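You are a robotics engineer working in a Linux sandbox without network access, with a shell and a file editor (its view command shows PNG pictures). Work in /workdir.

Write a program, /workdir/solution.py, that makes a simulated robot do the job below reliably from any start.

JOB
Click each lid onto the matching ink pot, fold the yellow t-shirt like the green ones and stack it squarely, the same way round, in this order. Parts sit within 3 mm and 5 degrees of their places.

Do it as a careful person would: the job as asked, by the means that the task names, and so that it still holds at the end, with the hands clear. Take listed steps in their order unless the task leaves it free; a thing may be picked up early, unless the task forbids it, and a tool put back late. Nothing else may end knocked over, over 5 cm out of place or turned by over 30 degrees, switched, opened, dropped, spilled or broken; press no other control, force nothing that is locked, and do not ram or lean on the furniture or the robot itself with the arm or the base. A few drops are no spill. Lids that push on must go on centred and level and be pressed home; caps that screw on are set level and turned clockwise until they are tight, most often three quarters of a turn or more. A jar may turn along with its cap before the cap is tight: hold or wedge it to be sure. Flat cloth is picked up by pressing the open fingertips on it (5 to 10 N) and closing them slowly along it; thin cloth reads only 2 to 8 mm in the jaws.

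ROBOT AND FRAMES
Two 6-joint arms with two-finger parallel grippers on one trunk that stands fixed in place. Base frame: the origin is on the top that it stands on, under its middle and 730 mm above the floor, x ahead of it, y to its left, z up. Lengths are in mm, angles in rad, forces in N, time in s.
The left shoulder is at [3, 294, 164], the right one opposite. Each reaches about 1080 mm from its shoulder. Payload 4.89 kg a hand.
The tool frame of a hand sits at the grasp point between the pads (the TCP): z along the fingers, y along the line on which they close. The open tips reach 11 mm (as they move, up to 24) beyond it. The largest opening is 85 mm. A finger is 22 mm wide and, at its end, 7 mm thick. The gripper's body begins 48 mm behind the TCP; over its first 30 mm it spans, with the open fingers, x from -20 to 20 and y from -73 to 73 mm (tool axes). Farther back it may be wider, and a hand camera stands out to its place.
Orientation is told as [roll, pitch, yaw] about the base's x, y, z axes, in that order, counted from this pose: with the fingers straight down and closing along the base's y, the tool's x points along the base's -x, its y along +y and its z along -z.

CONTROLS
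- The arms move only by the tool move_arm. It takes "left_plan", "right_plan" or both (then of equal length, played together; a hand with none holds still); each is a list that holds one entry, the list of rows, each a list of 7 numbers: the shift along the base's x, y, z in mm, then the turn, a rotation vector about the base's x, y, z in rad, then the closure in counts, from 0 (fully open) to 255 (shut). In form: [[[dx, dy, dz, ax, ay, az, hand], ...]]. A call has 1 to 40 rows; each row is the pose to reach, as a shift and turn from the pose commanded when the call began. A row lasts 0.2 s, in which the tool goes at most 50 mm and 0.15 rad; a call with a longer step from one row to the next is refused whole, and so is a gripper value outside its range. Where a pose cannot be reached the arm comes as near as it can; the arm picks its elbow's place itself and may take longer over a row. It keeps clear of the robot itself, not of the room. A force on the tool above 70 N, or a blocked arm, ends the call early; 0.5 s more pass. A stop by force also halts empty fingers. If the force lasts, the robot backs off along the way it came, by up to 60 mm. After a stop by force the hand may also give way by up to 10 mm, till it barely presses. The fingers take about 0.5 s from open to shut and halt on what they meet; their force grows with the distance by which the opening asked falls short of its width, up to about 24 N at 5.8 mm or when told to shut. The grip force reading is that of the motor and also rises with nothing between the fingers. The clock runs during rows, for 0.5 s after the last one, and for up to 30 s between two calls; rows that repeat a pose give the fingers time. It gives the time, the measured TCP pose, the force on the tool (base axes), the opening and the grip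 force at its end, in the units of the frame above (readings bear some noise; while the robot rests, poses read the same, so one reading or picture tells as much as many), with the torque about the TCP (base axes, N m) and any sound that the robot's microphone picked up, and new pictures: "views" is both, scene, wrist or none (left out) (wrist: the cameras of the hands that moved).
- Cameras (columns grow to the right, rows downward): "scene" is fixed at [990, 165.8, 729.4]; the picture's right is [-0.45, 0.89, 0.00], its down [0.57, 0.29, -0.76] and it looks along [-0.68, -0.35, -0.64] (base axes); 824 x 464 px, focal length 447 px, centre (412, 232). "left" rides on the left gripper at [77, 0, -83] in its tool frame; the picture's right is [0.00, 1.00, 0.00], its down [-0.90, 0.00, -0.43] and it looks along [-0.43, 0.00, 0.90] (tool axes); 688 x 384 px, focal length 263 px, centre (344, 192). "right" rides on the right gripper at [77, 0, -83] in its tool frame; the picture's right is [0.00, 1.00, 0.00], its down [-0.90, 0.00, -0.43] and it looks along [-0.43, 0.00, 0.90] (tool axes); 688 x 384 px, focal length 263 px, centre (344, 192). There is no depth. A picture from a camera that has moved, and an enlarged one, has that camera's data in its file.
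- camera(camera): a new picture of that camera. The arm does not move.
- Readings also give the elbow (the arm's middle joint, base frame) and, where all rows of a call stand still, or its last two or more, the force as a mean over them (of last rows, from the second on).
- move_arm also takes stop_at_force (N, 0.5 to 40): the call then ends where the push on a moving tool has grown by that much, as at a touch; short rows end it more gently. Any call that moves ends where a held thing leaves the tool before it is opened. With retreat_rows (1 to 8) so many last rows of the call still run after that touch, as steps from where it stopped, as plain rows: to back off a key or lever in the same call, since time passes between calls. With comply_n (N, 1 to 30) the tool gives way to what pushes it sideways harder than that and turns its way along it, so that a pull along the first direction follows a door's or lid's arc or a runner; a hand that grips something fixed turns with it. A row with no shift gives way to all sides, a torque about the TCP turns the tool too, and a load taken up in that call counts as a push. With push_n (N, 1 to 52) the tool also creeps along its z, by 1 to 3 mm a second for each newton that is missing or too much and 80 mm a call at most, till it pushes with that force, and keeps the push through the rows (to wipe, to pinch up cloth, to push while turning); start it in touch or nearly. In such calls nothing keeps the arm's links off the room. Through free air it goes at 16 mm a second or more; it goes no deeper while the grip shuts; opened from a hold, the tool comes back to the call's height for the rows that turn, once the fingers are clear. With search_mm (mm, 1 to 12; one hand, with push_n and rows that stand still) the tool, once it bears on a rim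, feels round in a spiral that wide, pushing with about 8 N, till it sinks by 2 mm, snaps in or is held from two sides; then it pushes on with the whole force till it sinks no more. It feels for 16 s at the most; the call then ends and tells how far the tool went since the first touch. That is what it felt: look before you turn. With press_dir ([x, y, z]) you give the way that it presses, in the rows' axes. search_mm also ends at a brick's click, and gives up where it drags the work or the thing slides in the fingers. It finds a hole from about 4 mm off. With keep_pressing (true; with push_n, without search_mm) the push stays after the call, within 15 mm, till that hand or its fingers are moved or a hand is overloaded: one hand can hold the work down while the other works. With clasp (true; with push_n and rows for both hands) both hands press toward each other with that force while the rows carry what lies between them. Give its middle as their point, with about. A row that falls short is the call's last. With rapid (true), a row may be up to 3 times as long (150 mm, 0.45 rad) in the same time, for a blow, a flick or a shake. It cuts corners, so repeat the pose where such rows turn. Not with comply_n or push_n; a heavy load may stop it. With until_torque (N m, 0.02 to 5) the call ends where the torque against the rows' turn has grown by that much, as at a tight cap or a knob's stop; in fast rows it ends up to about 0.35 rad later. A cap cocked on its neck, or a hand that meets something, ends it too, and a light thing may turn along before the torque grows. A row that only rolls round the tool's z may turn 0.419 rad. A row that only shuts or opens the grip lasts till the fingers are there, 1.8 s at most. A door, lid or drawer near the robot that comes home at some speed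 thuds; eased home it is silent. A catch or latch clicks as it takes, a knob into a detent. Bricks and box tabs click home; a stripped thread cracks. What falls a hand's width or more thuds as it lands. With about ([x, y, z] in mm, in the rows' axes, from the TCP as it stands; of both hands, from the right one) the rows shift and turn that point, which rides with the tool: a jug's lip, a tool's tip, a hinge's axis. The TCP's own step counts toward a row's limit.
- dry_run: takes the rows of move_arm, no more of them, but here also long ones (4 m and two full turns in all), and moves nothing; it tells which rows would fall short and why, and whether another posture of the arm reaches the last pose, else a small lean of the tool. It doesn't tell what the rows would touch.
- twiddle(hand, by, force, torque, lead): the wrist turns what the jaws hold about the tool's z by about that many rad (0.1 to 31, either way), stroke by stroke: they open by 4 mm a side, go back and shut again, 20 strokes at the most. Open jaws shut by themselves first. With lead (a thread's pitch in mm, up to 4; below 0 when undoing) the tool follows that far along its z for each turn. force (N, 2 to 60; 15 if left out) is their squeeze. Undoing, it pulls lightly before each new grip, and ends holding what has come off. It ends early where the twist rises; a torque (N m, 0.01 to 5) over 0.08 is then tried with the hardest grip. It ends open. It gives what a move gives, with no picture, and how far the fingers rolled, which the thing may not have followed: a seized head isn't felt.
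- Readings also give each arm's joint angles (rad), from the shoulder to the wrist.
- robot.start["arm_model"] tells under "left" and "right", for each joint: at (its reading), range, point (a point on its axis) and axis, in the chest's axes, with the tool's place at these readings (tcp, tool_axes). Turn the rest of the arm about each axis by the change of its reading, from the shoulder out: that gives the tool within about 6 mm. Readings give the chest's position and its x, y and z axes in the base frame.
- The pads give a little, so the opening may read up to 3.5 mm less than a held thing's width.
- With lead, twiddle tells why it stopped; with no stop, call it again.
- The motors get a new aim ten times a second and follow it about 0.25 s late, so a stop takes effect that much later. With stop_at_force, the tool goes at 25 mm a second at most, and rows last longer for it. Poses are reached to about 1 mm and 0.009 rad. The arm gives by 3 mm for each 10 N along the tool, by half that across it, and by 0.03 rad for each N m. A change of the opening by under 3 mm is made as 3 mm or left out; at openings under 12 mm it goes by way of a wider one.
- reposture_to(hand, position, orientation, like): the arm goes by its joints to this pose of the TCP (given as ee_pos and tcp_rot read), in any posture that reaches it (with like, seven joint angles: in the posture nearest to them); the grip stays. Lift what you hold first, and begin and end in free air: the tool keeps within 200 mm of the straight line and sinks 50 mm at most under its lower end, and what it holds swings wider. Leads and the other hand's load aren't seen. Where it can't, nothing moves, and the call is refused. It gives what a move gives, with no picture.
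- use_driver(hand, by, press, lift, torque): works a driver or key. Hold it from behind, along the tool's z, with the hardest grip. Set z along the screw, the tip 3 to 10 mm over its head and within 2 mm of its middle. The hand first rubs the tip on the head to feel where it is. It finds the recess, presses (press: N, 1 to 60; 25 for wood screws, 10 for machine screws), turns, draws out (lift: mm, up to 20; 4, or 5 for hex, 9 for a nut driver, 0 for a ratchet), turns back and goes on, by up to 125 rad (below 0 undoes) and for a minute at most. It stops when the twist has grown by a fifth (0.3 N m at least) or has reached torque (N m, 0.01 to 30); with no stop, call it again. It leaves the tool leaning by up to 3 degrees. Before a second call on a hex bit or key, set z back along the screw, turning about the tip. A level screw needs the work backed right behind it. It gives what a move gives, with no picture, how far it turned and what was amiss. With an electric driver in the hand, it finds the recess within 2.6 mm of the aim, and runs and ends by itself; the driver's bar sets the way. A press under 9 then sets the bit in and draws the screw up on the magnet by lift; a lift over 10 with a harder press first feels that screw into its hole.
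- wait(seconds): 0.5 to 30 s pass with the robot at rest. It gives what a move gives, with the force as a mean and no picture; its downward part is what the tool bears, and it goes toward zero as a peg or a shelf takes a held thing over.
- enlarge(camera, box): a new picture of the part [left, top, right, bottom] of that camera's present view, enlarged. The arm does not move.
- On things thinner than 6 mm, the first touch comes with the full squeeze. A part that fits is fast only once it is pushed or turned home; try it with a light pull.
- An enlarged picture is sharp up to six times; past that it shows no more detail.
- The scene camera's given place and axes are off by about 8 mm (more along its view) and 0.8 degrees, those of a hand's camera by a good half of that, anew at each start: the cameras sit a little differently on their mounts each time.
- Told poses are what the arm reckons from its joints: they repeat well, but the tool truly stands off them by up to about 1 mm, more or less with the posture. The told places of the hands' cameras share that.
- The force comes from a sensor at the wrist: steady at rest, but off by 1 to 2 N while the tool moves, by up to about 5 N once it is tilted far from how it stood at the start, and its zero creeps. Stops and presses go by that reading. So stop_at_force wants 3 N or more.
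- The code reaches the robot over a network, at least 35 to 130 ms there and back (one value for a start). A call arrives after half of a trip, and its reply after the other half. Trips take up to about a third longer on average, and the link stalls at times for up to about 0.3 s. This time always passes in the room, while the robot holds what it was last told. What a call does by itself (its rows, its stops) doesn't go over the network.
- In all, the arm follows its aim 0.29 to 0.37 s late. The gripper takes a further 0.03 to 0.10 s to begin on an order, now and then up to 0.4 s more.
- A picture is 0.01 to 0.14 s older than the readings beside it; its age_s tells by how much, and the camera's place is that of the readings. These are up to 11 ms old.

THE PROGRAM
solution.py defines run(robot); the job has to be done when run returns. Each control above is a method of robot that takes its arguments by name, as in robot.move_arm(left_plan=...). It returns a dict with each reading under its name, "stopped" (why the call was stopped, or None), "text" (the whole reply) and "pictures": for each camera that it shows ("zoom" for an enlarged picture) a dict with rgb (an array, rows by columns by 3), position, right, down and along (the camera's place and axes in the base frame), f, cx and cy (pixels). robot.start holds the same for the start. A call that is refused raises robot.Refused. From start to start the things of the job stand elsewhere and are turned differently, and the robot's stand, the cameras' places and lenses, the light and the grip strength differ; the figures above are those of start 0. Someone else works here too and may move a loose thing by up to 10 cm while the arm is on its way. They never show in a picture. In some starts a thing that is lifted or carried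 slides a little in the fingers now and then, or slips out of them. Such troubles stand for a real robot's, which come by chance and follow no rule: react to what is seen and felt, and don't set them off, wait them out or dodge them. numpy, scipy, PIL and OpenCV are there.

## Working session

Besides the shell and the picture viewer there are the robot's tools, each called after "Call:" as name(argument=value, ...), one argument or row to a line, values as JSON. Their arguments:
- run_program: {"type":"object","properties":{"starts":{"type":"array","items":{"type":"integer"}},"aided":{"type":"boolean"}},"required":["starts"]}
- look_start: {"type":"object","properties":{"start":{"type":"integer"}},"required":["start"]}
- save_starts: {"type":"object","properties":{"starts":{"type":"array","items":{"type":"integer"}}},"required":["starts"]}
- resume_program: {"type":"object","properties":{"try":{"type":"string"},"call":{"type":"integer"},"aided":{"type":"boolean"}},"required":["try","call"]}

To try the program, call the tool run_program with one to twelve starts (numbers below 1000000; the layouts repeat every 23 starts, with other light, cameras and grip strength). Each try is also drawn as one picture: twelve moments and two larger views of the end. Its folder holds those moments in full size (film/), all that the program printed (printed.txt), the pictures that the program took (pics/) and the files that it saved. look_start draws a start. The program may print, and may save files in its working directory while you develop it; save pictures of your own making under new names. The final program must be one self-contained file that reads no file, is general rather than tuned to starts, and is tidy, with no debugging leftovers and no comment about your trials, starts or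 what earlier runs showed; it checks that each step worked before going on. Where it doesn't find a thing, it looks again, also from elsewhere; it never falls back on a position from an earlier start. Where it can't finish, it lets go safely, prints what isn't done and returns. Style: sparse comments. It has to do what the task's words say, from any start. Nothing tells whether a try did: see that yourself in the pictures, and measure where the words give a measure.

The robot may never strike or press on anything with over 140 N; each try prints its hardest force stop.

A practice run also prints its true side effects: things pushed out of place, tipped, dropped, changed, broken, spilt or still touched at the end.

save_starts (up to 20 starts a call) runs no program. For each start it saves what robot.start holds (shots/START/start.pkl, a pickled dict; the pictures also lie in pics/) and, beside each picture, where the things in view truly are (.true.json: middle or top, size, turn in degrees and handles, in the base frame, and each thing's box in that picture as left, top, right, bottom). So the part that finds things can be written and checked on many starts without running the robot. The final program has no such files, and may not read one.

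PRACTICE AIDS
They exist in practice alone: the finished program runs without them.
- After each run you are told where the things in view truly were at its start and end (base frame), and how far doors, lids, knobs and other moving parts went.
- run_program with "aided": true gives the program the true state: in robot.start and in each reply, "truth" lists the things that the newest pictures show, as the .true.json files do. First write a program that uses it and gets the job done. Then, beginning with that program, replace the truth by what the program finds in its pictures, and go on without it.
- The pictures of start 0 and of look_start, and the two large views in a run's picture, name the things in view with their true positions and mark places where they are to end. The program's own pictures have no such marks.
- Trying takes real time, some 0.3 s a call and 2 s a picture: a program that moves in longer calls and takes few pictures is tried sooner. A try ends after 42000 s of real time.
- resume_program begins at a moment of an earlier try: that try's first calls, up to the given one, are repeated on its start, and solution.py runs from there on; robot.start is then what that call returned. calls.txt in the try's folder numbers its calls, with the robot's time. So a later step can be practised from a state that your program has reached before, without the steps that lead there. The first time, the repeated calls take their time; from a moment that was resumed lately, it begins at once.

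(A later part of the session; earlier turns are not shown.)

```bash
cd /workdir; cat src/a_geo.py
```

```text
import re
from functools import partial

import cv2
import numpy as np
from scipy import ndimage
from scipy.optimize import least_squares, linear_sum_assignment
from scipy.spatial.transform import Rotation

HANDS = ("left", "right")
OTHER = {"left": "right", "right": "left"}
Z = np.array([0.0, 0.0, 1.0])
DOWN = np.diag([-1.0, 1.0, -1.0])
CAM_AT = np.array([77.0, 0.0, -83.0])
CAM_TILT = 0.4435


class Unfinished(Exception):
    pass


# ---------------------------------------------------------------- geometry

def norm(v):
    return np.linalg.norm(v, axis=-1)


def dot(a, b):
    return (a * b).sum(-1)


def unit(v):
    v = np.asarray(v, float)
    return v / np.maximum(norm(v), 1e-9)[..., None]


def wrap(a, period=2 * np.pi):
    return (a + period / 2) % period - period / 2


def at(p, z):
    return np.array([p[0], p[1], z], float)


def heading(v):
    return float(np.arctan2(v[1], v[0]))


def level(angle):
    return np.array([np.cos(angle), np.sin(angle), 0.0])


def turn(v):
    return Rotation.from_rotvec(v).as_matrix()


def rotvec(m):
    return Rotation.from_matrix(m).as_rotvec()


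def tool(yaw=0.0, pitch=0.0, roll=0.0):
    return Rotation.from_euler("xyz", [roll, pitch, yaw]).as_matrix() @ DOWN


def lean(r, toward, angle):
    """The tool tipped so that its fingers point more toward a level direction."""
    return turn(unit(np.cross(at(toward, 0), Z)) * angle) @ r


def tip_to(normal):
    """The smallest rotation that takes the vertical to a direction."""
    x, y, z = normal
    return np.array([[1 - x * x / (1 + z), -x * y / (1 + z), x], [-x * y / (1 + z), 1 - y * y / (1 + z), y], [-x, -y, z]])


def counts(width):
    return float(np.clip(255 * (1 - width / 85.0), 0, 255))


def project(pic, points):
    d = np.asarray(points, float) - pic["position"]
    u = np.stack([d @ pic["right"], d @ pic["down"]], -1) / np.maximum(d @ pic["along"], 1e-3)[..., None]
    return pic["f"] * u * (1 + pic["bend"] * np.minimum(dot(u, u), 3))[..., None] + [pic["cx"], pic["cy"]]


def on_plane(pic, pixels, z):
    u = seen = (np.asarray(pixels, float) - [pic["cx"], pic["cy"]]) / pic["f"]
    for _ in range(3):
        u = seen / (1 + pic["bend"] * np.minimum(dot(u, u), 3))[..., None]
    d = pic["along"] + u[..., :1] * pic["right"] + u[..., 1:] * pic["down"]
    return pic["position"] + d * (z - pic["position"][2]) / np.minimum(d[..., 2:], -1e-6)


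def corrected(pic, error):
    """A picture's camera data, put right for how the camera sits on its mount and for its lens."""
    axes = np.stack([pic["right"], pic["down"], pic["along"]], 1)
    right, down, along = (axes @ turn(error[3:6])).T
    return {**pic, "position": pic["position"] + axes @ error[:3], "right": right, "down": down, "along": along,
            "f": pic["f"] * (1 + error[6]), "bend": pic.get("bend", 0.0) + error[7]}


# ---------------------------------------------------------------- the arms' shape

UPPER, FORE, OFFSET, WRIST, FLANGE = 425.0, 392.2, 134.0, 100.0, 242.0
BASES = {"left": np.array([60.0, 420.0, 164.0]), "right": np.array([60.0, -420.0, 164.0])}
SIDE = {"left": -1.0, "right": 1.0}
LIMITS = np.array([[-2.92, -1.6, 0.2, -1.1, 0.3, -2.98], [2.92, 1.9, 2.8, 4.7, 2.85, 2.98]])
# base, shoulder, upper arm, elbow, forearm, three wrist links, knuckles, camera, fingers
RADII = np.array([66.0, 62, 52, 58, 42, 44, 42, 46, 34, 24, 18])
MAST = (np.array([[0, 0, 0], [0, 0, 0], [-60, 0, 75]], float), np.array([[0, 0, 1200], [0, 0, 45], [35, 0, 75]], float),
        np.array([18.0, 42, 32]))
PARKING = (-2.8, -2.1, -1.4, -0.7, 0.0, 0.7)
MAST_ROOM = np.array([15.0, 15, 30, 18, 18, 15, 15, 15, 15, 15])[:, None]


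def joints(hand, p, r):
    """Joint angles for tool poses; NaN where a pose is out of reach."""
    side, z = SIDE[hand], r[..., 2]
    w = p - FLANGE * z - BASES[hand]
    with np.errstate(invalid="ignore"):
        base = wrap(np.arctan2(w[..., 1], w[..., 0]) - side * np.arcsin(OFFSET / norm(w[..., :2])))
        out = np.stack([np.cos(base), np.sin(base), 0 * base], -1)
        across = np.cross(Z, out)
        link = unit(np.cross(z, across))
        u, v = dot(w - WRIST * link, out), w[..., 2] - WRIST * link[..., 2]
        elbow = np.arccos((u * u + v * v - UPPER ** 2 - FORE ** 2) / (2 * UPPER * FORE))
        shoulder = np.arctan2(u, v) - np.arctan2(FORE * np.sin(elbow), UPPER + FORE * np.cos(elbow))
        bend = 1.8 + wrap(shoulder + elbow - np.arctan2(dot(link, out), link[..., 2]) + np.pi / 2 - 1.8)
        swing = np.arccos(np.clip(side * dot(z, across), -1, 1))
    roll = np.arctan2(dot(link, r[..., 1]), -dot(link, r[..., 0]))
    return np.stack([side * base, shoulder, elbow, bend, swing, side * roll], -1)


def limbs(hand, q):
    """For rows of joint angles: the TCP, the tool axes and the arm as capsules (ends, ends, radii)."""
    side = SIDE[hand]
    base, shoulder, elbow, bend, swing, roll = np.atleast_2d(q).T[..., None]
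    out = np.concatenate([np.cos(base), side * np.sin(base), 0 * base], -1)
    n = side * np.cross(Z, out)

    def aim(angle):
        return np.sin(angle) * out + np.cos(angle) * Z

    foot = BASES[hand] + 0 * out
    knee = foot + UPPER * aim(shoulder)
    wrist = knee + FORE * aim(shoulder + elbow)
    link = aim(shoulder + elbow - bend + np.pi / 2)
    z = np.cos(swing) * n + np.sin(swing) * side * np.cross(n, link)
    x = -np.cos(roll) * link - side * np.sin(roll) * np.cross(z, link)
    y = np.cross(z, x)
    centre = wrist + OFFSET * n + WRIST * link
    p = centre + FLANGE * z
    ends = [(foot - 150 * Z, foot + 15 * Z), (foot + 40 * n, foot + 160 * n), (foot + 138 * n, knee + 138 * n),
            (knee + 20 * n, knee + 150 * n), (knee + 7 * n, wrist + 7 * n), (wrist - 10 * n, wrist + 130 * n),
            (wrist + OFFSET * n - 15 * link, centre), (centre - 20 * z, p - 110 * z),
            (p - 35 * y - 70 * z, p + 35 * y - 70 * z), (p - 50 * x - 100 * z, p + 80 * x - 100 * z),
            (p - 50 * z, p + 5 * z)]
    first, second = (np.stack(e, 1) for e in zip(*ends))
    return p, np.stack([x, y, z], -1), (first, second, RADII)


def part(capsules, which):
    return capsules[0][..., which, :], capsules[1][..., which, :], capsules[2][which]


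def gaps(first, second):
    """Distances between the surfaces of every capsule of one set and every capsule of another."""
    a, b = (e[..., :, None, :] for e in first[:2])
    c, d = (e[..., None, :, :] for e in second[:2])
    u, v, w = b - a, d - c, a - c
    uu, vv, uv, uw, vw = dot(u, u), dot(v, v), dot(u, v), dot(u, w), dot(v, w)
    s = np.clip((uv * vw - vv * uw) / (uu * vv - uv ** 2 + 1e-6), 0, 1)
    t = np.clip((uv * s + vw) / vv, 0, 1)
    s = np.clip((uv * t - uw) / uu, 0, 1)
    return norm(w + s[..., None] * u - t[..., None] * v) - first[2][:, None] - second[2]


def lowest(body):
    return np.minimum(body[0], body[1])[:, 3:, 2] - RADII[3:]


def room(hand, q, other=None, floor=None):
    """Spare clearance of each row of joint angles, in mm; below zero the posture is not to be used."""
    q = np.atleast_2d(q)
    body = limbs(hand, q)[2]
    fixed = part(limbs(OTHER[hand], np.zeros(6))[2], [0])
    spare = [300 * np.minimum(q - LIMITS[0], LIMITS[1] - q),
             gaps(part(body, slice(7, None)), part(body, slice(0, 3))) - 50,
             gaps(part(body, [8, 9]), part(body, [4])) - [[42], [15]],
             gaps(part(body, [4, 5, 6]), part(body, [0, 1])) - 42,
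             gaps(part(body, slice(1, None)), MAST) - MAST_ROOM,
             gaps(part(body, slice(1, None)), fixed if other is None else limbs(OTHER[hand], other)[2]) - 24]
    spare.append(lowest(body)[:, :-1] - 8 if floor is None else lowest(body) - floor)
    spare.append(UPPER * np.sin(q[:, 1]) + FORE * np.sin(q[:, 1] + q[:, 2])
                 + WRIST * np.cos(q[:, 1] + q[:, 2] - q[:, 3]) - 60)
    return np.nan_to_num(np.min([s.reshape(len(q), -1).min(1) for s in spare], 0), nan=-999.0)


def parked(angle):
    return np.array([angle, -0.35, 1.2, 0.85, np.pi / 2, 0.0])


def between(first, second, step=45.0, spin=0.14):
    """Poses along the straight way from one pose to another, without the first."""
    (p0, r0), (p1, r1) = first, second
    w = rotvec(r1 @ r0.T)
    n = int(np.ceil(max(norm(p1 - p0) / step, norm(w) / spin, 1)))
    f = np.arange(1, n + 1)[:, None] / n
    return p0 + f * (p1 - p0), turn(f * w) @ r0


def free_way(hand, start, goal, other):
    """Poses that lead from start to goal clear of the robot and above the things on the table, or None."""
    q0, q1 = joints(hand, *start), joints(hand, *goal)
    ends = np.array([q0, q1])
    if np.isnan(q1).any():
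        return None
    if np.isnan(q0).any():
        return between(start, goal)
    floor = min(lowest(limbs(hand, ends)[2]).min() - 25, 130)
    need = min(room(hand, ends, other).min() - 3, 8)

    def clear(q):
        return np.abs(np.diff(q, axis=0)).max() < 0.2 and room(hand, q, other, floor).min() >= need

    def line(a, b):
        return np.linspace(a, b, int(np.abs(b - a).max() / 0.025) + 2)

    ways = [np.vstack([q0, joints(hand, *between(start, goal, 10.0, 0.03))]), line(q0, q1)]
    q = next((w for w in ways if clear(w)), None)
    rng = np.random.default_rng(0)
    for spread in np.linspace(0.1, 0.9, 12):
        if q is not None:
            break
        middle = (q0 + q1) / 2
        via = middle + (parked(0) - middle) * rng.random((150, 1)) * [0, 1, 1, 1, 1, 0] + rng.normal(0, spread, (150, 6))
        via = via[room(hand, via, other, floor) > need]
        via = via[np.argsort(norm(via - q0) + norm(via - q1))][:30]
        leave = [v for v in via if clear(line(q0, v))][:8]
        enter = [v for v in via if clear(line(v, q1))][:8]
        pairs = sorted(((a, b) for a in leave for b in enter),
                       key=lambda ab: norm(ab[0] - q0) + norm(ab[1] - ab[0]) + norm(q1 - ab[1]))
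        q = next((np.vstack([line(q0, a), line(a, b), line(b, q1)]) for a, b in pairs if clear(line(a, b))), None)
    if q is None:
        return None
    p, r, _ = limbs(hand, q)
    rows = [0]
    for i in range(2, len(q)):
        if norm(p[i] - p[rows[-1]]) > 47 or norm(rotvec(r[i] @ r[rows[-1]].T)) > 0.142:
            rows.append(i - 1)
    rows = rows[1:] + [len(q) - 1]
    return p[rows], r[rows]


# ---------------------------------------------------------------- moving and looking

class Arms:
    def __init__(self, robot):
        self.robot, self.last = robot, robot.start
        self.grip = {h: counts(self.width(h)) for h in HANDS}
        self.aim = {h: self.pose(h) for h in HANDS}
        self.mount = {camera: np.zeros(8) for camera in (*HANDS, "scene")}
        self.short, self.refused, self.sounds = False, [], []

    def pos(self, hand):
        return np.array(self.last[hand + "_ee_pos"], float)

    def rot(self, hand):
        return tool(*self.last[hand + "_tcp_rot"][::-1])

    def pose(self, hand):
        return self.pos(hand), self.rot(hand)

    def angles(self, hand):
        return np.delete(self.last[hand + "_joint angles"], 2)

    def width(self, hand):
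        return self.last[hand + "_grip_width"]

    def force(self, hand):
        return np.array(self.last[hand + "_force"], float)

    def heard(self, sound):
        return any(sound in line for line in self.sounds)

    def rows(self, hand, path):
        p0, r0 = self.aim[hand]
        return [[[*map(float, p - p0), *map(float, rotvec(r @ r0.T)), float(g)] for p, r, g in path]]

    def possible(self, paths):
        """Whether the arms can follow some rows from where they stand; a posture that they can't take is noted."""
        text = self.robot.dry_run(**{hand + "_plan": self.rows(hand, path) for hand, path in paths.items()})["text"]
        short = re.findall(r"(left|right) hand would fall short: row (\d+)", text)
        short and say('dry', text[:330])  # dev
        self.refused += [(hand, np.nan_to_num(joints(hand, *paths[hand][int(row) - 1][:2]))) for hand, row in short]
        return not short

    def follow(self, paths, **options):
        """Plays one (position, axes, grip) a row for each hand named; true if all rows were played."""
        n = max(len(path) for path in paths.values())
        for first in range(0, n, 40):
            plans = {}
            for hand, path in paths.items():
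                path = (list(path) + [path[-1]] * (n - len(path)))[first:first + 40]
                plans[hand + "_plan"] = self.rows(hand, path)
                *self.aim[hand], self.grip[hand] = path[-1]
            self.last = self.robot.move_arm(**plans, **options)
            self.short = "out of reach" in self.last["text"]
            self.sounds += [line for line in self.last["text"].splitlines() if line.startswith("heard")]
            ended = self.short or bool(self.last["stopped"])
            for hand in paths:
                if f"{hand} hand out of reach" in self.last["text"]:
                    self.refused.append((hand, np.nan_to_num(joints(hand, *self.aim[hand]))))
                p, r = self.pose(hand)
                force = self.force(hand)
                if ended or "push_n" in options or norm(p - self.aim[hand][0]) > 4 + 0.5 * norm(force):
                    self.aim[hand] = (p - 0.2 * force - 0.15 * (force @ r[:, 2]) * r[:, 2], r)
            if ended:
                return False
        return True

    def route(self, goals, step=45.0, spin=0.14):
        """Rows for straight moves in step; goals maps a hand to a list of (position, axes, grip), None keeping one."""
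        paths = {h: [] for h in goals}
        now = {h: (*self.aim[h], self.grip[h]) for h in goals}
        for k in range(max(len(way) for way in goals.values())):
            legs = {}
            for h, way in goals.items():
                goal = (*way[min(k, len(way) - 1)], None, None)
                legs[h] = [now[h][i] if goal[i] is None else goal[i] for i in range(3)]
            n = max(len(between(now[h][:2], legs[h][:2], step, spin)[0]) for h in goals)
            for h, (p, r, g) in legs.items():
                p0, r0, _ = now[h]
                w = rotvec(r @ r0.T)
                paths[h] += [(p0 + (p - p0) * i / n, turn(w * i / n) @ r0, g) for i in range(1, n + 1)]
                now[h] = (p, r, g)
        return paths

    def go(self, hand, *way, step=45.0, **options):
        return self.follow(self.route({hand: way}, step), **options)

    def travel(self, hand, p, r, grip=None):
        """Goes through free air, parking the other arm where it is in the way."""
        other = OTHER[hand]
        for _ in range(3):
            way = None
            if room(hand, joints(hand, p, r), self.angles(other))[0] > -8:
                way = free_way(hand, self.aim[hand], (p, r), self.angles(other))
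            if way is None:
                self.make_way(hand, joints(hand, p, r)[None])
                way = free_way(hand, self.aim[hand], (p, r), self.angles(other))
            if way is None:
                return False
            if self.follow({hand: [(*pose, self.grip[hand] if grip is None else grip) for pose in zip(*way)]}):
                return True
            if not self.short:
                return False
            self.go(hand, (self.pos(hand) + 50 * Z,))
        return False

    def travel_both(self, goals):
        """Brings the hands to their (position, axes, grip), at once where their ways stay apart."""
        if len(goals) == 2:
            ways = {h: free_way(h, self.aim[h], goal[:2], None) for h, goal in goals.items()}
            if all(way is not None for way in ways.values()):
                n = max(len(way[0]) for way in ways.values())
                q = {h: joints(h, *way)[np.minimum(np.arange(n), len(way[0]) - 1)] for h, way in ways.items()}
                apart = gaps(limbs("left", q["left"])[2], limbs("right", q["right"])[2]).min((1, 2))
                if apart.min() > min(60, apart[0] - 5, apart[-1] - 5) and self.follow(
                        {h: [(*pose, self.grip[h] if goals[h][2] is None else goals[h][2]) for pose in zip(*way)]
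                         for h, way in ways.items()}):
                    return True
        order = sorted(goals, key=lambda h: -room(h, joints(h, *goals[h][:2]), self.angles(OTHER[h]))[0])
        for hand in order * 2:
            if norm(self.aim[hand][0] - goals[hand][0]) > 3 or norm(rotvec(self.aim[hand][1] @ goals[hand][1].T)) > 0.03 or goals[hand][2] not in (None, self.grip[hand]):
                if not self.travel(hand, *goals[hand]):
                    return False
        return True

    def make_way(self, hand, q):
        """Parks the other arm where it leaves most room for these postures."""
        other = OTHER[hand]
        now = self.angles(other)

        def merit(angle):
            return min(room(hand, q, parked(angle)).min(), 40) - 3 * abs(angle - now[0])

        for angle in sorted(PARKING, key=merit, reverse=True)[:3]:
            p, r, _ = limbs(other, parked(angle))
            way = free_way(other, self.aim[other], (p[0], r[0]), self.angles(hand))
            if way is not None:
                return self.follow({other: [(*pose, self.grip[other]) for pose in zip(*way)]})
        return False

    def rate(self, hand, p, r, targets=None):
        """Costs of choices, each a row of poses, with the other arm where it stands or parked.

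        With targets, the hand's camera has to see the first of them from the first pose, and should see the rest."""
        q = joints(hand, p, np.broadcast_to(r, p.shape + (3,)))
        costs = np.full((1 + len(PARKING), len(q)), np.inf)
        fit = room(hand, q.reshape(-1, 6)).reshape(len(q), -1).min(1) > -6
        if not fit.any():
            return costs[0], costs[0]
        q = q[fit]
        if targets is not None:
            tcp, axes, body = limbs(hand, q[:, 0])
            ends = np.atleast_2d(targets) + 40 * Z
            sight = (*np.broadcast_arrays((tcp + axes @ CAM_AT)[:, None], ends), np.full(len(ends), 25.0))
            own = np.minimum(gaps(sight, part(body, slice(0, 6))).min(2), gaps(sight, MAST).min(2))
        for k, other in enumerate([self.angles(OTHER[hand])] + [parked(a) for a in PARKING]):
            spare = room(hand, q.reshape(-1, 6), other).reshape(len(q), -1).min(1)
            cost = 0.4 * (k > 0)
            if targets is not None:
                clear = np.minimum(own, gaps(sight, limbs(OTHER[hand], other)[2]).min(2))
                spare = np.minimum(spare, clear[:, 0])
                cost = cost + 12 * np.clip(-clear / 25, 0, 1).mean(1)
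            costs[k, fit] = np.where(spare > -6, (np.maximum(20 - spare, 0) / 12) ** 2, np.inf) + cost
        costs[:, fit] += 0.06 * np.abs(q[:, 0] - self.angles(hand)).sum(1)
        for angles in (angles for which, angles in self.refused if which == hand):
            costs[:, fit] += 5 * np.exp(-(norm(q - angles).min(1) / 0.25) ** 2)
        return costs.min(0), costs.argmin(0)

    def enter(self, hand, p, r, parking, grip=None):
        """Goes to a pose that rate() has approved, the other arm parked as it asked."""
        goals = {hand: (p, r, grip)}
        if parking:
            spot, axes, _ = limbs(OTHER[hand], parked(PARKING[parking - 1]))
            goals = {OTHER[hand]: (spot[0], axes[0], None), **goals}
        return self.travel_both(goals)

    def view(self, target, distance, hands=HANDS, slant=0.0, side=0.0, spin=None, radius=0.0):
        """Aims a hand's camera at a target, if it can from straight above or at a slant; gives the hand or None.

        With a radius, so much around the target is kept clear of the arms and of the opened fingers."""
        tips = [tip_to(Z * np.cos(slant) + level(side) * np.sin(slant))]
        tips += [tip_to(Z * np.cos(a) + level(b) * np.sin(a)) for a in (0.25, 0.5, 0.75) for b in np.arange(8) * np.pi / 4]
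        yaws = np.arange(12) * np.pi / 6
        r = np.array([tip @ tool(yaw, CAM_TILT - 0.15 * (radius > 0)) for tip in tips for yaw in yaws])
        back = np.repeat([tip[:, 2] for tip in tips], len(yaws), 0)
        p = target + distance * back - r @ CAM_AT
        wish = 4 * norm(back - back[0]) + (0 if spin is None else 0.7 * np.tile(np.abs(wrap(yaws - spin)), len(tips)))
        targets = [target] + [target + radius * level(a) for a in yaws if radius]
        choices = []
        for rank, hand in enumerate(hands):
            cost, parking = self.rate(hand, p[:, None], r[:, None], targets)
            cost = cost + wish + 0.5 * rank
            choices += [(cost[i], hand, i, parking[i]) for i in np.argsort(cost)[:3] if np.isfinite(cost[i])]
        for _, hand, i, parking in sorted(choices):
            if self.enter(hand, p[i], r[i], parking, 0.0 if radius else None):
                return hand
        return None

    def picture(self, camera, box=None):
        if box is None:
            pic = self.robot.camera(camera=camera)["pictures"][camera]
        else:
            pic = self.robot.enlarge(camera=camera, box=[int(v) for v in box])["pictures"]["zoom"]
        return corrected(pic, self.mount[camera])

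    def close_up(self, hand, target, half):
        """An enlarged picture of what lies within some mm of a point."""
        p, r = self.pose(hand)
        lens = {"position": p + r @ CAM_AT, "right": r[:, 1], "along": r @ [-np.sin(CAM_TILT), 0, np.cos(CAM_TILT)],
                "down": r @ [-np.cos(CAM_TILT), 0, -np.sin(CAM_TILT)], "f": 263.0, "cx": 344.0, "cy": 192.0}
        lens = corrected(lens, self.mount[hand])
        size = np.clip(263 * half / max((target - lens["position"]) @ lens["along"], 50), 32, 192) * np.array([688 / 384, 1])
        middle = np.clip(project(lens, target), size, [688, 384] - size)
        return self.picture(hand, np.round([*(middle - size), *(middle + size)]))
```

```bash
cd /workdir; cat src/d_see.py src/e_hands.py
```

```text
# ---------------------------------------------------------------- seeing cloth

CELL = 2.0


class Patch:
    """A region of the table, as a mask over a level grid."""

    def __init__(self, mask, grid, rgb, seen):
        self.mask, self.grid, self.rgb = mask, grid, rgb
        self.cut = CELL * (ndimage.binary_dilation(mask) & ~mask & ~ndimage.binary_erosion(seen)).sum()
        self.points = grid[mask]
        self.area = len(self.points) * CELL ** 2
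        self.middle = self.points.mean(0)
        cells = max(cv2.findContours(mask.astype(np.uint8), cv2.RETR_EXTERNAL, cv2.CHAIN_APPROX_NONE)[0], key=len)[:, 0]
        self.outline = grid[cells[:, 1], cells[:, 0]]
        self.depths = CELL * (ndimage.distance_transform_edt(mask) - ndimage.distance_transform_edt(~mask))

    def read(self, image, points):
        cells = np.moveaxis((np.asarray(points)[..., :2] - self.grid[0, 0, :2]) / CELL, -1, 0)
        return ndimage.map_coordinates(image, cells.reshape(2, -1), order=1, mode="nearest").reshape(cells.shape[1:])

    def depth(self, points):
        """How far points lie inside the outline."""
        return self.read(self.depths, points)

    def tips(self, radius=36.0):
        """The corners and lobes of the outline, as (tip, outward direction, how far it stands out)."""
        near = norm(self.outline[:, None] - self.points[None, ::3]) < radius
        inward = (near @ self.points[::3]) / near.sum(1)[:, None] - self.outline
        sharp = ndimage.gaussian_filter1d(0.5 - near.sum(1) * 3 * CELL ** 2 / (np.pi * radius ** 2), 2, mode="wrap")
        peaks = np.flatnonzero((sharp == ndimage.maximum_filter1d(sharp, 25, mode="wrap")) & (sharp > 0.09))
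        return [(self.outline[k], -unit(inward[k]), sharp[k]) for k in peaks]


def blob(mask, seed, size=3):
    """The part of a mask that hangs together with a cell, without threads and holes."""
    labels = ndimage.label(cv2.morphologyEx(mask.astype(np.uint8), cv2.MORPH_OPEN, np.ones((size, size))))[0]
    return ndimage.binary_fill_holes((labels == labels[seed]) & (labels > 0))


def from_above(pic, middle, half, z):
    """A picture laid on a level grid: the grid, its colours, their logarithms, and where it is seen."""
    grid = plan_grid(middle, (half, half), CELL, z)
    pixels = project(pic, grid)
    rgb = sample(pic["rgb"], pixels)
    logs = np.moveaxis(np.log(cv2.GaussianBlur(rgb.astype(np.float32), None, 0.7) + 8), -1, 0)
    seen = inside(pic, pixels, 1)
    if "robot" in pic:
        seen &= sample(pic["robot"], pixels) == 0
    return grid, rgb, logs, seen


def find_shirt(pic, middle, half=480, z=5.0):
    """The yellow shirt in a picture, or None."""
    grid, rgb, (r, g, b), seen = from_above(pic, middle, half, z)
    yellow = (g - b - 1.2 * np.abs(r - g - 0.15)) * seen
    broad = cv2.GaussianBlur(np.clip(yellow, 0.25, 1), None, 9)
    seed = np.unravel_index(broad.argmax(), broad.shape)
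    if broad[seed] < 0.5:
        return None
    mask = yellow > 0.66 * np.median(yellow[broad > 0.85 * broad[seed]])
    mask = blob(cv2.morphologyEx(mask.astype(np.uint8), cv2.MORPH_CLOSE, np.ones((3, 3))), seed)
    return Patch(mask, grid, rgb, seen) if mask.sum() * CELL ** 2 > 12000 else None


def rectangle(points):
    """The smallest rectangle round some points: its middle, the direction of its long side, its length and width."""
    middle, size, angle = cv2.minAreaRect(points[:, :2].astype(np.float32))
    return at(middle, 0), np.radians(angle + 90 * (size[1] > size[0])), max(size), min(size)


def find_mat(pic, middle=(480, -230), half=560):
    """The green cutting mat in a picture, or None."""
    grid, rgb, (r, g, b), seen = from_above(pic, middle, half, 0.0)
    green = cv2.medianBlur(np.minimum(g - r, 3 * (g - b) + 0.3).astype(np.float32), 5) * seen
    broad = cv2.GaussianBlur(np.clip(green, 0, 1), None, 25)
    seed = np.unravel_index(broad.argmax(), broad.shape)
    mask = blob(green > 0.55 * broad[seed], seed, 7)
    return Patch(mask, grid, rgb, seen) if broad[seed] > 0.2 and mask.sum() * CELL ** 2 > 90000 else None


def find_edges(pic, axes, near):
    """The far edges of the mat, which is about so far ahead along some axes, and of the table: their axes and distances."""
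    best = (-1.0,)
    for skew in np.arange(-0.05, 0.051, 0.005):
        lie = Lie(axes.spot(0, near), axes.angle + skew)
        across, ahead = np.meshgrid(np.arange(-250, 251, 4.0), np.arange(-45, 126, 1.0))
        pixels = project(pic, lie.spot(across, ahead))
        seen = inside(pic, pixels, 2) & (sample(pic["robot"], pixels) == 0)
        change = ndimage.gaussian_filter(np.log(sample(pic["rgb"], pixels) + 8.0), (1.5, 3, 0), (1, 0, 0))
        mat, step = ((np.minimum(x, 0.05) * seen).sum(1) / np.maximum(seen.sum(1), 30)
                     for x in (np.maximum(change[..., 0] - change[..., 1], 0), norm(change)))
        k = mat[:90].argmax()
        j = k + 11 + step[k + 11:k + 75].argmax()
        best = max(best, (mat[k] + step[j], lie.angle, near + ahead[k, 0], near + ahead[j, 0]))
    return best[1:]


class Pile:
    """The folded shirts: their axes, from their middle toward their fold, and their size."""

    def __init__(self, patch, pattern, top):
        middle, angle, *_ = rectangle(patch.outline)
        angle += np.pi * ((pattern - middle) @ level(angle) < 0)
        lie, self.length, self.width = box_of(patch, Lie(middle, angle))
        self.lie, self.top, self.cut = Lie(lie.spot(0, self.length / 2), lie.angle), top, patch.cut

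    def distance(self, points):
        u, v = (np.abs(x) - size / 2 for x, size in zip(self.lie.local(points), (self.width, self.length)))
        return np.hypot(np.maximum(u, 0), np.maximum(v, 0)) + np.minimum(np.maximum(u, v), 0)


def find_pile(pic, middle, half, top):
    """The pile of pale green shirts in a picture, or None."""
    grid, rgb, (r, g, b), seen = from_above(pic, middle, half, top)
    green = cv2.medianBlur(g - r, 3)
    usable = seen & (cv2.medianBlur(g - b, 5) > 0)
    broad = cv2.GaussianBlur(((green > 0) & (green < 0.26) & usable).astype(np.float32), None, 18)
    own = np.median(green[broad > 0.85 * broad.max()])
    pale = (green > own - 0.17) & (green < own + 0.12) & usable
    mask = blob(pale, np.unravel_index((broad * pale).argmax(), broad.shape), 7)
    if broad.max() < 0.6 or not 15000 < mask.sum() * CELL ** 2 < 60000:
        return None
    hull = cv2.fillConvexPoly(np.zeros(mask.shape, np.uint8), cv2.convexHull(np.argwhere(mask)[:, ::-1]), 1) > 0
    pattern = ndimage.binary_erosion(hull, iterations=6) & (green > own + 0.08)
    return Pile(Patch(hull, grid, rgb, seen), at(grid[pattern if pattern.any() else hull].mean(0), 0), top)


def box_of(patch, lie):
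    """The axes, from the middle of its upper end, the length and the width of an oblong that lies roughly along some axes."""
    for _ in range(2):
        across, down = lie.local(patch.points * [1, 1, 0])
        rows = np.linspace(down.min() + 45, down.max() - 35, 12)
        sides = np.array([(across[np.abs(down - row) < 3].min(), across[np.abs(down - row) < 3].max()) for row in rows])
        slope, offset = np.polyfit(rows, sides.mean(1), 1)
        lie = Lie(lie.spot(offset, 0.0), lie.angle + np.arctan(slope))
    across, down = lie.local(patch.outline * [1, 1, 0])
    upper = down[np.abs(across) < 60].min() - CELL / 2
    lower = np.median(down[(np.abs(across) < 70) & (down > down.max() - 40)]) + CELL / 2
    return Lie(lie.spot(0, upper), lie.angle), lower - upper, np.median(np.diff(sides)) + CELL


SHAPE = np.array([(44, -8), (130, 32), (228, 115), (180, 185), (158, 172), (160, 435)], float)
CUFF, HEM = SHAPE[2], SHAPE[5]


class Lie:
    """A shirt's own axes: across from its middle line, and down from its neck toward its hem."""

    def __init__(self, neck, angle):
        self.neck, self.angle, self.down, self.left = at(neck, 0), angle, level(angle), level(angle + np.pi / 2)

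    def spot(self, across, down):
        return self.neck + np.multiply.outer(across, self.left) + np.multiply.outer(down, self.down)

    def local(self, points):
        return (points - self.neck) @ self.left, (points - self.neck) @ self.down


class Body:
    """The lower end of the shirt, found as a U in its outline, and the marks that can be told from it."""

    def __init__(self, shirt):
        across, up = np.meshgrid(np.arange(-196, 197, 4.0), np.arange(-36, 181, 4.0))
        depth = np.minimum(HEM[0] - 3 - np.abs(across), up)
        inner, outer = (depth > 2) & (depth < 30), depth < -6
        template = (inner / inner.sum() - outer / outer.sum()).astype(np.float32)
        x, y = np.meshgrid(np.arange(-360, 361, 4.0), np.arange(-360, 361, 4.0))
        self.fit = -1.0
        for angle in np.arange(90) * np.pi / 45:
            grid = Lie(shirt.middle, angle).spot(x, -y)
            match = cv2.matchTemplate((shirt.depth(grid) > 0).astype(np.float32), template, cv2.TM_CCORR)
            row, column = np.unravel_index(match.argmax(), match.shape)
            if match[row, column] > self.fit:
                self.fit, lie = match[row, column], Lie(grid[row + 9, column + 49] - HEM[1] * level(angle), angle)
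        edge = shirt.outline * [1, 1, 0]
        across, down = lie.local(edge)
        self.hem = {s: edge[np.argmax(s * across + down - 999 * (s * across > HEM[0] + 30))] for s in (1, -1)}
        self.square = lie
        hull = edge[cv2.convexHull(np.round(edge[:, :2]).astype(np.int32), returnPoints=False)[:, 0]]
        hull = cv2.approxPolyDP(hull[:, :2].astype(np.float32), 1.5, True)[:, 0]
        hull = np.c_[hull, np.zeros(len(hull))]
        tops = [(a + b) / 2 for a, b in zip(hull, np.roll(hull, 1, 0)) if 60 < norm(b - a) < 120 and abs(unit(b - a) @ lie.left) > 0.9]
        tops = [p for p in tops if abs(lie.local(p)[0]) < 70 and lie.local(p)[1] < min(down.min() + 25, 100)]
        self.collar = bool(tops)
        top = tops[0] if tops else lie.spot(np.median(across[down < down.min() + 20]), down.min())
        middle = (self.hem[1] + self.hem[-1]) / 2
        self.lie = Lie(top + 8 * unit(middle - top), heading(middle - top)) if tops else lie
        self.length = (middle - top) @ self.lie.down - 8
        across, down = self.lie.local(edge)
        self.cuff = {s: edge[np.argmax(s * across - 0.25 * down - 999 * (down > 240))] for s in (1, -1)}
        r, g, b = np.log(shirt.rgb[shirt.depths > 8] + 8.0).T
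        self.print = CELL ** 2 * ((g - r > np.median(g - r) + 0.14) & (r < np.median(r) - 0.1)).sum()


FINGER = np.array([(215, 228), (254, 228), (254, 275), (225, 358), (180, 384), (0, 384), (0, 365), (40, 332), (125, 315), (170, 270)])


def robot_pixels(arms, camera, pic):
    """The pixels of a camera's whole picture that show the robot."""
    mask = np.zeros(pic["rgb"].shape[:2], np.uint8)
    if camera in HANDS:
        cv2.fillPoly(mask, [FINGER.astype(np.int32), ([688, 0] + [-1, 1] * FINGER).astype(np.int32)], 1)
    bodies = [part(limbs(h, arms.angles(h))[2], slice(0, 7 if h == camera else None)) for h in HANDS]
    for first, second, radii in [(a[0], b[0], r) for a, b, r in bodies] + [MAST]:
        for a, b, radius in zip(first, second, radii):
            for centre in np.linspace(a, b, int(norm(b - a) / 15) + 2):
                ray = unit(centre - pic["position"])
                u = unit(np.cross(ray, pic["right"] + 0.3 * pic["down"]))
                rim = centre + 1.1 * radius * np.array([np.cos(t) * u + np.sin(t) * np.cross(ray, u) for t in np.arange(10) * np.pi / 5])
                if ((rim - pic["position"]) @ pic["along"]).min() > 15:
                    cv2.fillConvexPoly(mask, project(pic, rim).astype(np.int32), 1)
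    return mask


# ---------------------------------------------------------------- handling cloth
# A stop on a hand's way is (x, y, z, facing, tilt): where the fingertips are, the direction along which they close,
# and how far the fingers point back against that direction.
# A style is (flip, pitch at the pinch, pitch afterwards, share of the tilt that is made).

LEANS = (0, -0.3, 0.3, -0.6, 0.6, -0.85, 0.85)
STYLES = np.array([(flip, a, b, share) for flip in (0, 1) for a in LEANS for b in LEANS for share in (1, 0.5, 0, -0.5)
                   if abs(a - b) < 0.7])


def stop(point, z, facing, tilt=0.0):
    return np.array([point[0], point[1], z, facing, tilt], float)


def arc(start, end, facing, rise, z, tilt):
    """The stops that take an edge over a crease."""
    return [stop(start + (end - start) * (1 - np.cos(np.pi * u)) / 2, rise * np.sin(np.pi * u) + z * u, facing, tilt * u)
            for u in np.linspace(0, 1, 7)]


def along(stops, steps):
    return np.stack([np.interp(steps, np.arange(len(stops)), column) for column in np.transpose(stops)], 1)


def cloth_poses(stops, flip, pitch, share):
    """Tool poses for stops; a pitch above zero points the fingers to the right of the facing."""
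    stops = np.asarray(stops, float)
    facing, tilt, pitch, flip = np.broadcast_arrays(stops[..., 3], stops[..., 4] * share, pitch, flip)
    euler = np.stack([-pitch, -tilt, facing - np.pi / 2], -1).reshape(-1, 3)
    r = Rotation.from_euler("yxz", euler).as_matrix().reshape(facing.shape + (3, 3)) @ DOWN
    corner = np.clip(pitch / 0.3, -1, 1)[..., None] * 6 * r[..., 0]
    p = stops[..., :3] - TIP_SHUT * r[..., 2] - corner + 5 * np.abs(np.sin(pitch))[..., None] * Z
    return p, r * np.where(flip[..., None, None] > 0, [-1.0, -1.0, 1.0], 1.0)


def jaw_shift(r, facing, width, sweep):
    """How a hand has to stand off when open, so that its lower tip keeps its height and, with sweep, one tip its place."""
    shorter = (TIP_SHUT + 32.4 - np.sqrt(57 ** 2 - (width / 2 - 6) ** 2)) * r[:, 2]
    ahead = width / 2 * r[:, 1] * np.sign(r[:, 1] @ level(facing))
    return at(shorter - sweep * ahead, shorter[2] + abs(ahead[2]))


def style_costs(hand, stops, inward, strict, things):
    """For each style, the joint angles along a way that begins with a pinch, and what it costs."""
    steps = np.arange(0, len(stops) - 0.9, 0.5)
    pitch = STYLES[:, 1:2] + (STYLES[:, 2:3] - STYLES[:, 1:2]) * np.clip((steps - 1) / min(3, len(stops) - 3), 0, 1)
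    q = joints(hand, *cloth_poses(along(stops, steps), STYLES[:, :1], pitch, STYLES[:, 3:]))
    wish = 4 * STYLES[:, 1] ** 2 + 2 * (STYLES[:, 2] - inward) ** 2 + strict * (1 - STYLES[:, 3]) ** 2
    cost = np.full(len(STYLES), np.inf)
    fit = (np.nan_to_num(np.abs(np.diff(q, axis=1)).max((1, 2)), nan=9) < 2.2) & (wish < 12)
    fit &= (np.minimum(q - LIMITS[0], LIMITS[1] - q) > -0.02).all((1, 2))
    if fit.any():
        rows = q[fit].reshape(-1, 6)
        spare = np.minimum(room(hand, rows), gaps(part(limbs(hand, rows)[2], slice(4, -1)), things).min((1, 2)) - 4)
        spare = spare.reshape(fit.sum(), -1).min(1)
        cost[fit] = np.where(spare > -4, (np.maximum(20 - spare, 0) / 12) ** 2, np.inf)
    return q, cost + wish


class Pinch:
    """One or both hands on the cloth, from the choice of their postures to letting go."""

    def __init__(self, arms, ways, things, opening=38.0, sweep=1.0, inward=0.0, strict=2.0, slide=40.0):
        self.arms, self.ways, self.hands = arms, {h: np.array(way) for h, way in ways.items()}, list(ways)
        self.opening, self.sweep, self.slide = opening, sweep, slide
        self.cost, self.style, self.parking, self.now, self.gone = np.inf, {}, None, {}, 0
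        found = {}
        for hand, way in self.ways.items():
            toward = self.ways.get(OTHER[hand], way)[-1, :2] - way[-1, :2]
            above = way[0] + [*(-sweep * opening / 2 * level(way[0, 3])[:2]), 80, 0, 0]
            after = way[-1] + [*(1.2 * slide * np.sign(way[-1, 4]) * level(way[-1, 3])[:2]), 80, 0, 0]
            side = np.sign(toward @ level(way[-1, 3] - np.pi / 2)[:2])
            q, cost = style_costs(hand, np.vstack([above, way, after]), inward * side, strict, things)
            for angles in (angles for which, angles in arms.refused if which == hand):
                cost = cost + 5 * np.exp(-(np.nan_to_num(norm(q - angles), nan=9).min(1) / 0.25) ** 2)
            cost = cost + 0.05 * np.nan_to_num(np.abs(q[:, 0] - arms.angles(hand)).sum(1))
            found[hand] = [(cost[k], k, q[k]) for k in np.argsort(cost)[:36] if np.isfinite(cost[k])]
            if not found[hand]:
                return
        hand, other = self.hands[0], OTHER[self.hands[0]]
        partners = found.get(other, [(0, None, arms.angles(other))] + [(0.4, a, parked(a)) for a in PARKING])
        first = [(cost, k, part(limbs(hand, q)[2], slice(1, None))) for cost, k, q in found[hand]]
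        second = [(cost, k, limbs(other, q)[2]) for cost, k, q in partners]
        for (a, k, body), (b, j, beside) in sorted(((a, b) for a in first for b in second), key=lambda ab: ab[0][0] + ab[1][0]):
            if a + b >= self.cost:
                break
            spare = gaps(body, beside).min() - 24
            cost = a + b + (max(20 - spare, 0) / 12) ** 2
            if spare > -4 and cost < self.cost:
                self.cost, self.style = cost, {hand: STYLES[k]}
                if other in ways:
                    self.style[other] = STYLES[j]
                else:
                    self.parking = j

    def poses(self, hand, stops, gone):
        flip, pitch, later, share = self.style[hand]
        pitch = pitch + (later - pitch) * np.clip(gone / min(3, len(self.ways[hand]) - 1), 0, 1)
        return cloth_poses(stops, flip, pitch, share)

    def opened(self, hand, width):
        p, r = self.poses(hand, self.ways[hand][0], 0)
        return p + jaw_shift(r, self.ways[hand][0, 3], width, self.sweep), r, counts(width)

    def approach(self):
        """Brings the open hands over their places; true if the arms can go the whole way from there."""
        arms = self.arms
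        low = {h: self.opened(h, self.opening) for h in self.hands}
        above = {h: (p + 75 * Z, r, grip) for h, (p, r, grip) in low.items()}
        if self.parking is not None:
            spot, axes, _ = limbs(OTHER[self.hands[0]], parked(self.parking))
            above[OTHER[self.hands[0]]] = (spot[0], axes[0], None)
        if not arms.travel_both(above):
            return False
        steps = np.arange(0, len(self.ways[self.hands[0]]) - 0.9, 0.5)
        return arms.possible({h: [low[h], *((*pose, 255.0) for pose in zip(*self.poses(h, along(way, steps), steps)))]
                              for h, way in self.ways.items()})

    def take(self, push=7.0, depth=8.0):
        """Presses the open fingertips on the cloth and shuts them along it; true if every hand holds some."""
        arms = self.arms
        widths = np.r_[self.opening, np.linspace(self.opening, 0, int(np.ceil(self.opening / 11)) + 1), 0]
        rows = {h: [self.opened(h, width) for width in widths] for h in self.hands}
        self.now = {h: self.ways[h][0] for h in self.hands}
        if arms.follow(arms.route({h: [(rows[h][0][0] + (depth + z) * Z,) for z in (18, 0)] for h in self.hands}, 30)):
            grips = [counts(self.opening)] + [grip for *_, grip in rows[self.hands[0]]]
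            arms.follow({h: [(p + depth * Z, r, grip) for (p, r, _), grip in zip(path, grips)] for h, path in rows.items()},
                        push_n=push, press_dir=[0.0, 0.0, -1.0])
        say('pinch', {h: (self.style[h], self.tips(h), arms.width(h)) for h in self.hands}, odd(arms.last))  # dev
        return self.holding()

    def holding(self):
        return all(1.0 < self.arms.width(h) < 30 and self.arms.grip[h] > 250 for h in self.hands)

    def move(self, ways=None, step=40.0, ramp=3, **options):
        """Goes through stops, by default the planned ones, easing in and out; true if the cloth is still held."""
        ways = {h: np.vstack([self.now[h], self.ways[h][1:] if ways is None else ways[h]]) for h in self.hands}
        count = len(ways[self.hands[0]])
        fine = np.linspace(0, count - 1, 8 * count - 7)
        legs = []
        for hand, way in ways.items():
            p, r = self.poses(hand, along(way, fine), self.gone + fine)
            legs += [norm(np.diff(p, axis=0)) / step, norm(rotvec(r[1:] @ r[:-1].transpose(0, 2, 1))) / 0.135]
        clock = np.r_[0, np.cumsum(np.max(legs, 0) + 1e-6)]
        n = 1
        while (pace := np.minimum(np.minimum(np.arange(n) + 1, n - np.arange(n)) / ramp, 1)).sum() < clock[-1]:
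            n += 1
        steps = np.interp(np.cumsum(pace) / pace.sum() * clock[-1], clock, fine)
        rows = {h: [(*pose, 255.0) for pose in zip(*self.poses(h, along(way, steps), self.gone + steps))] for h, way in ways.items()}
        lead = self.arms.route({h: [path[0]] for h, path in rows.items()})
        done = self.arms.follow({h: lead[h] + path[1:] for h, path in rows.items()}, **options)
        self.gone += count - 1
        self.now = {h: way[-1] if done else stop(self.tips(h), self.tips(h)[2], *way[-1, 3:]) for h, way in ways.items()}
        say('move', done, {h: (self.tips(h), self.arms.width(h), self.arms.force(h)) for h in self.hands}, odd(self.arms.last))  # dev
        return done and self.holding()

    def tips(self, hand):
        p, r = self.arms.pose(hand)
        flip, _, pitch, _ = self.style[hand]
        return p + TIP_SHUT * r[:, 2] + (1 - 2 * flip) * np.clip(pitch / 0.3, -1, 1) * 6 * r[:, 0]

    def release(self, opening=26.0, floor=0.0):
        """Opens, and draws the lower finger out from under the cloth."""
        arms, ways = self.arms, {}
        for hand, (*_, facing, tilt) in self.now.items():
            p, r = arms.aim[hand]
            low = (p + TIP_SHUT * r[:, 2])[2] - (opening / 2 + 7) * abs(r[2, 1]) - 11 * abs(r[2, 0])
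            p = p + max(0.0, floor + 2 - low) * Z
            away = self.slide * np.sign(tilt) * level(facing)
            ways[hand] = [(p, r, counts(opening)), (p, r), (p + away + 0.15 * self.slide * Z, r), (p + away + 70 * Z, r)]
        if ways:
            arms.follow(arms.route(ways, 25))
        self.now = {}

    def brush(self, opening=30.0, length=55.0):
        """Opens, and strokes the pinched edge outward."""
        ways = {}
        for hand, (*_, facing, _) in self.now.items():
            p, r = self.arms.aim[hand]
            p, away = p + jaw_shift(r, facing, opening, -1), length * level(facing)
            ways[hand] = [(p, r, counts(opening)), (p, r), (p + away, r), (p + 1.1 * away + 70 * Z, r)]
        self.arms.follow(self.arms.route(ways, 11))
        self.now = {}


def pinch(arms, things, *ways, **options):
    """The better way to share one or two ways between the hands."""
    orders = [(h,) for h in HANDS] if len(ways) == 1 else [HANDS, HANDS[::-1]]
    return min((Pinch(arms, dict(zip(order, ways)), things, **options) for order in orders), key=lambda choice: choice.cost)
```

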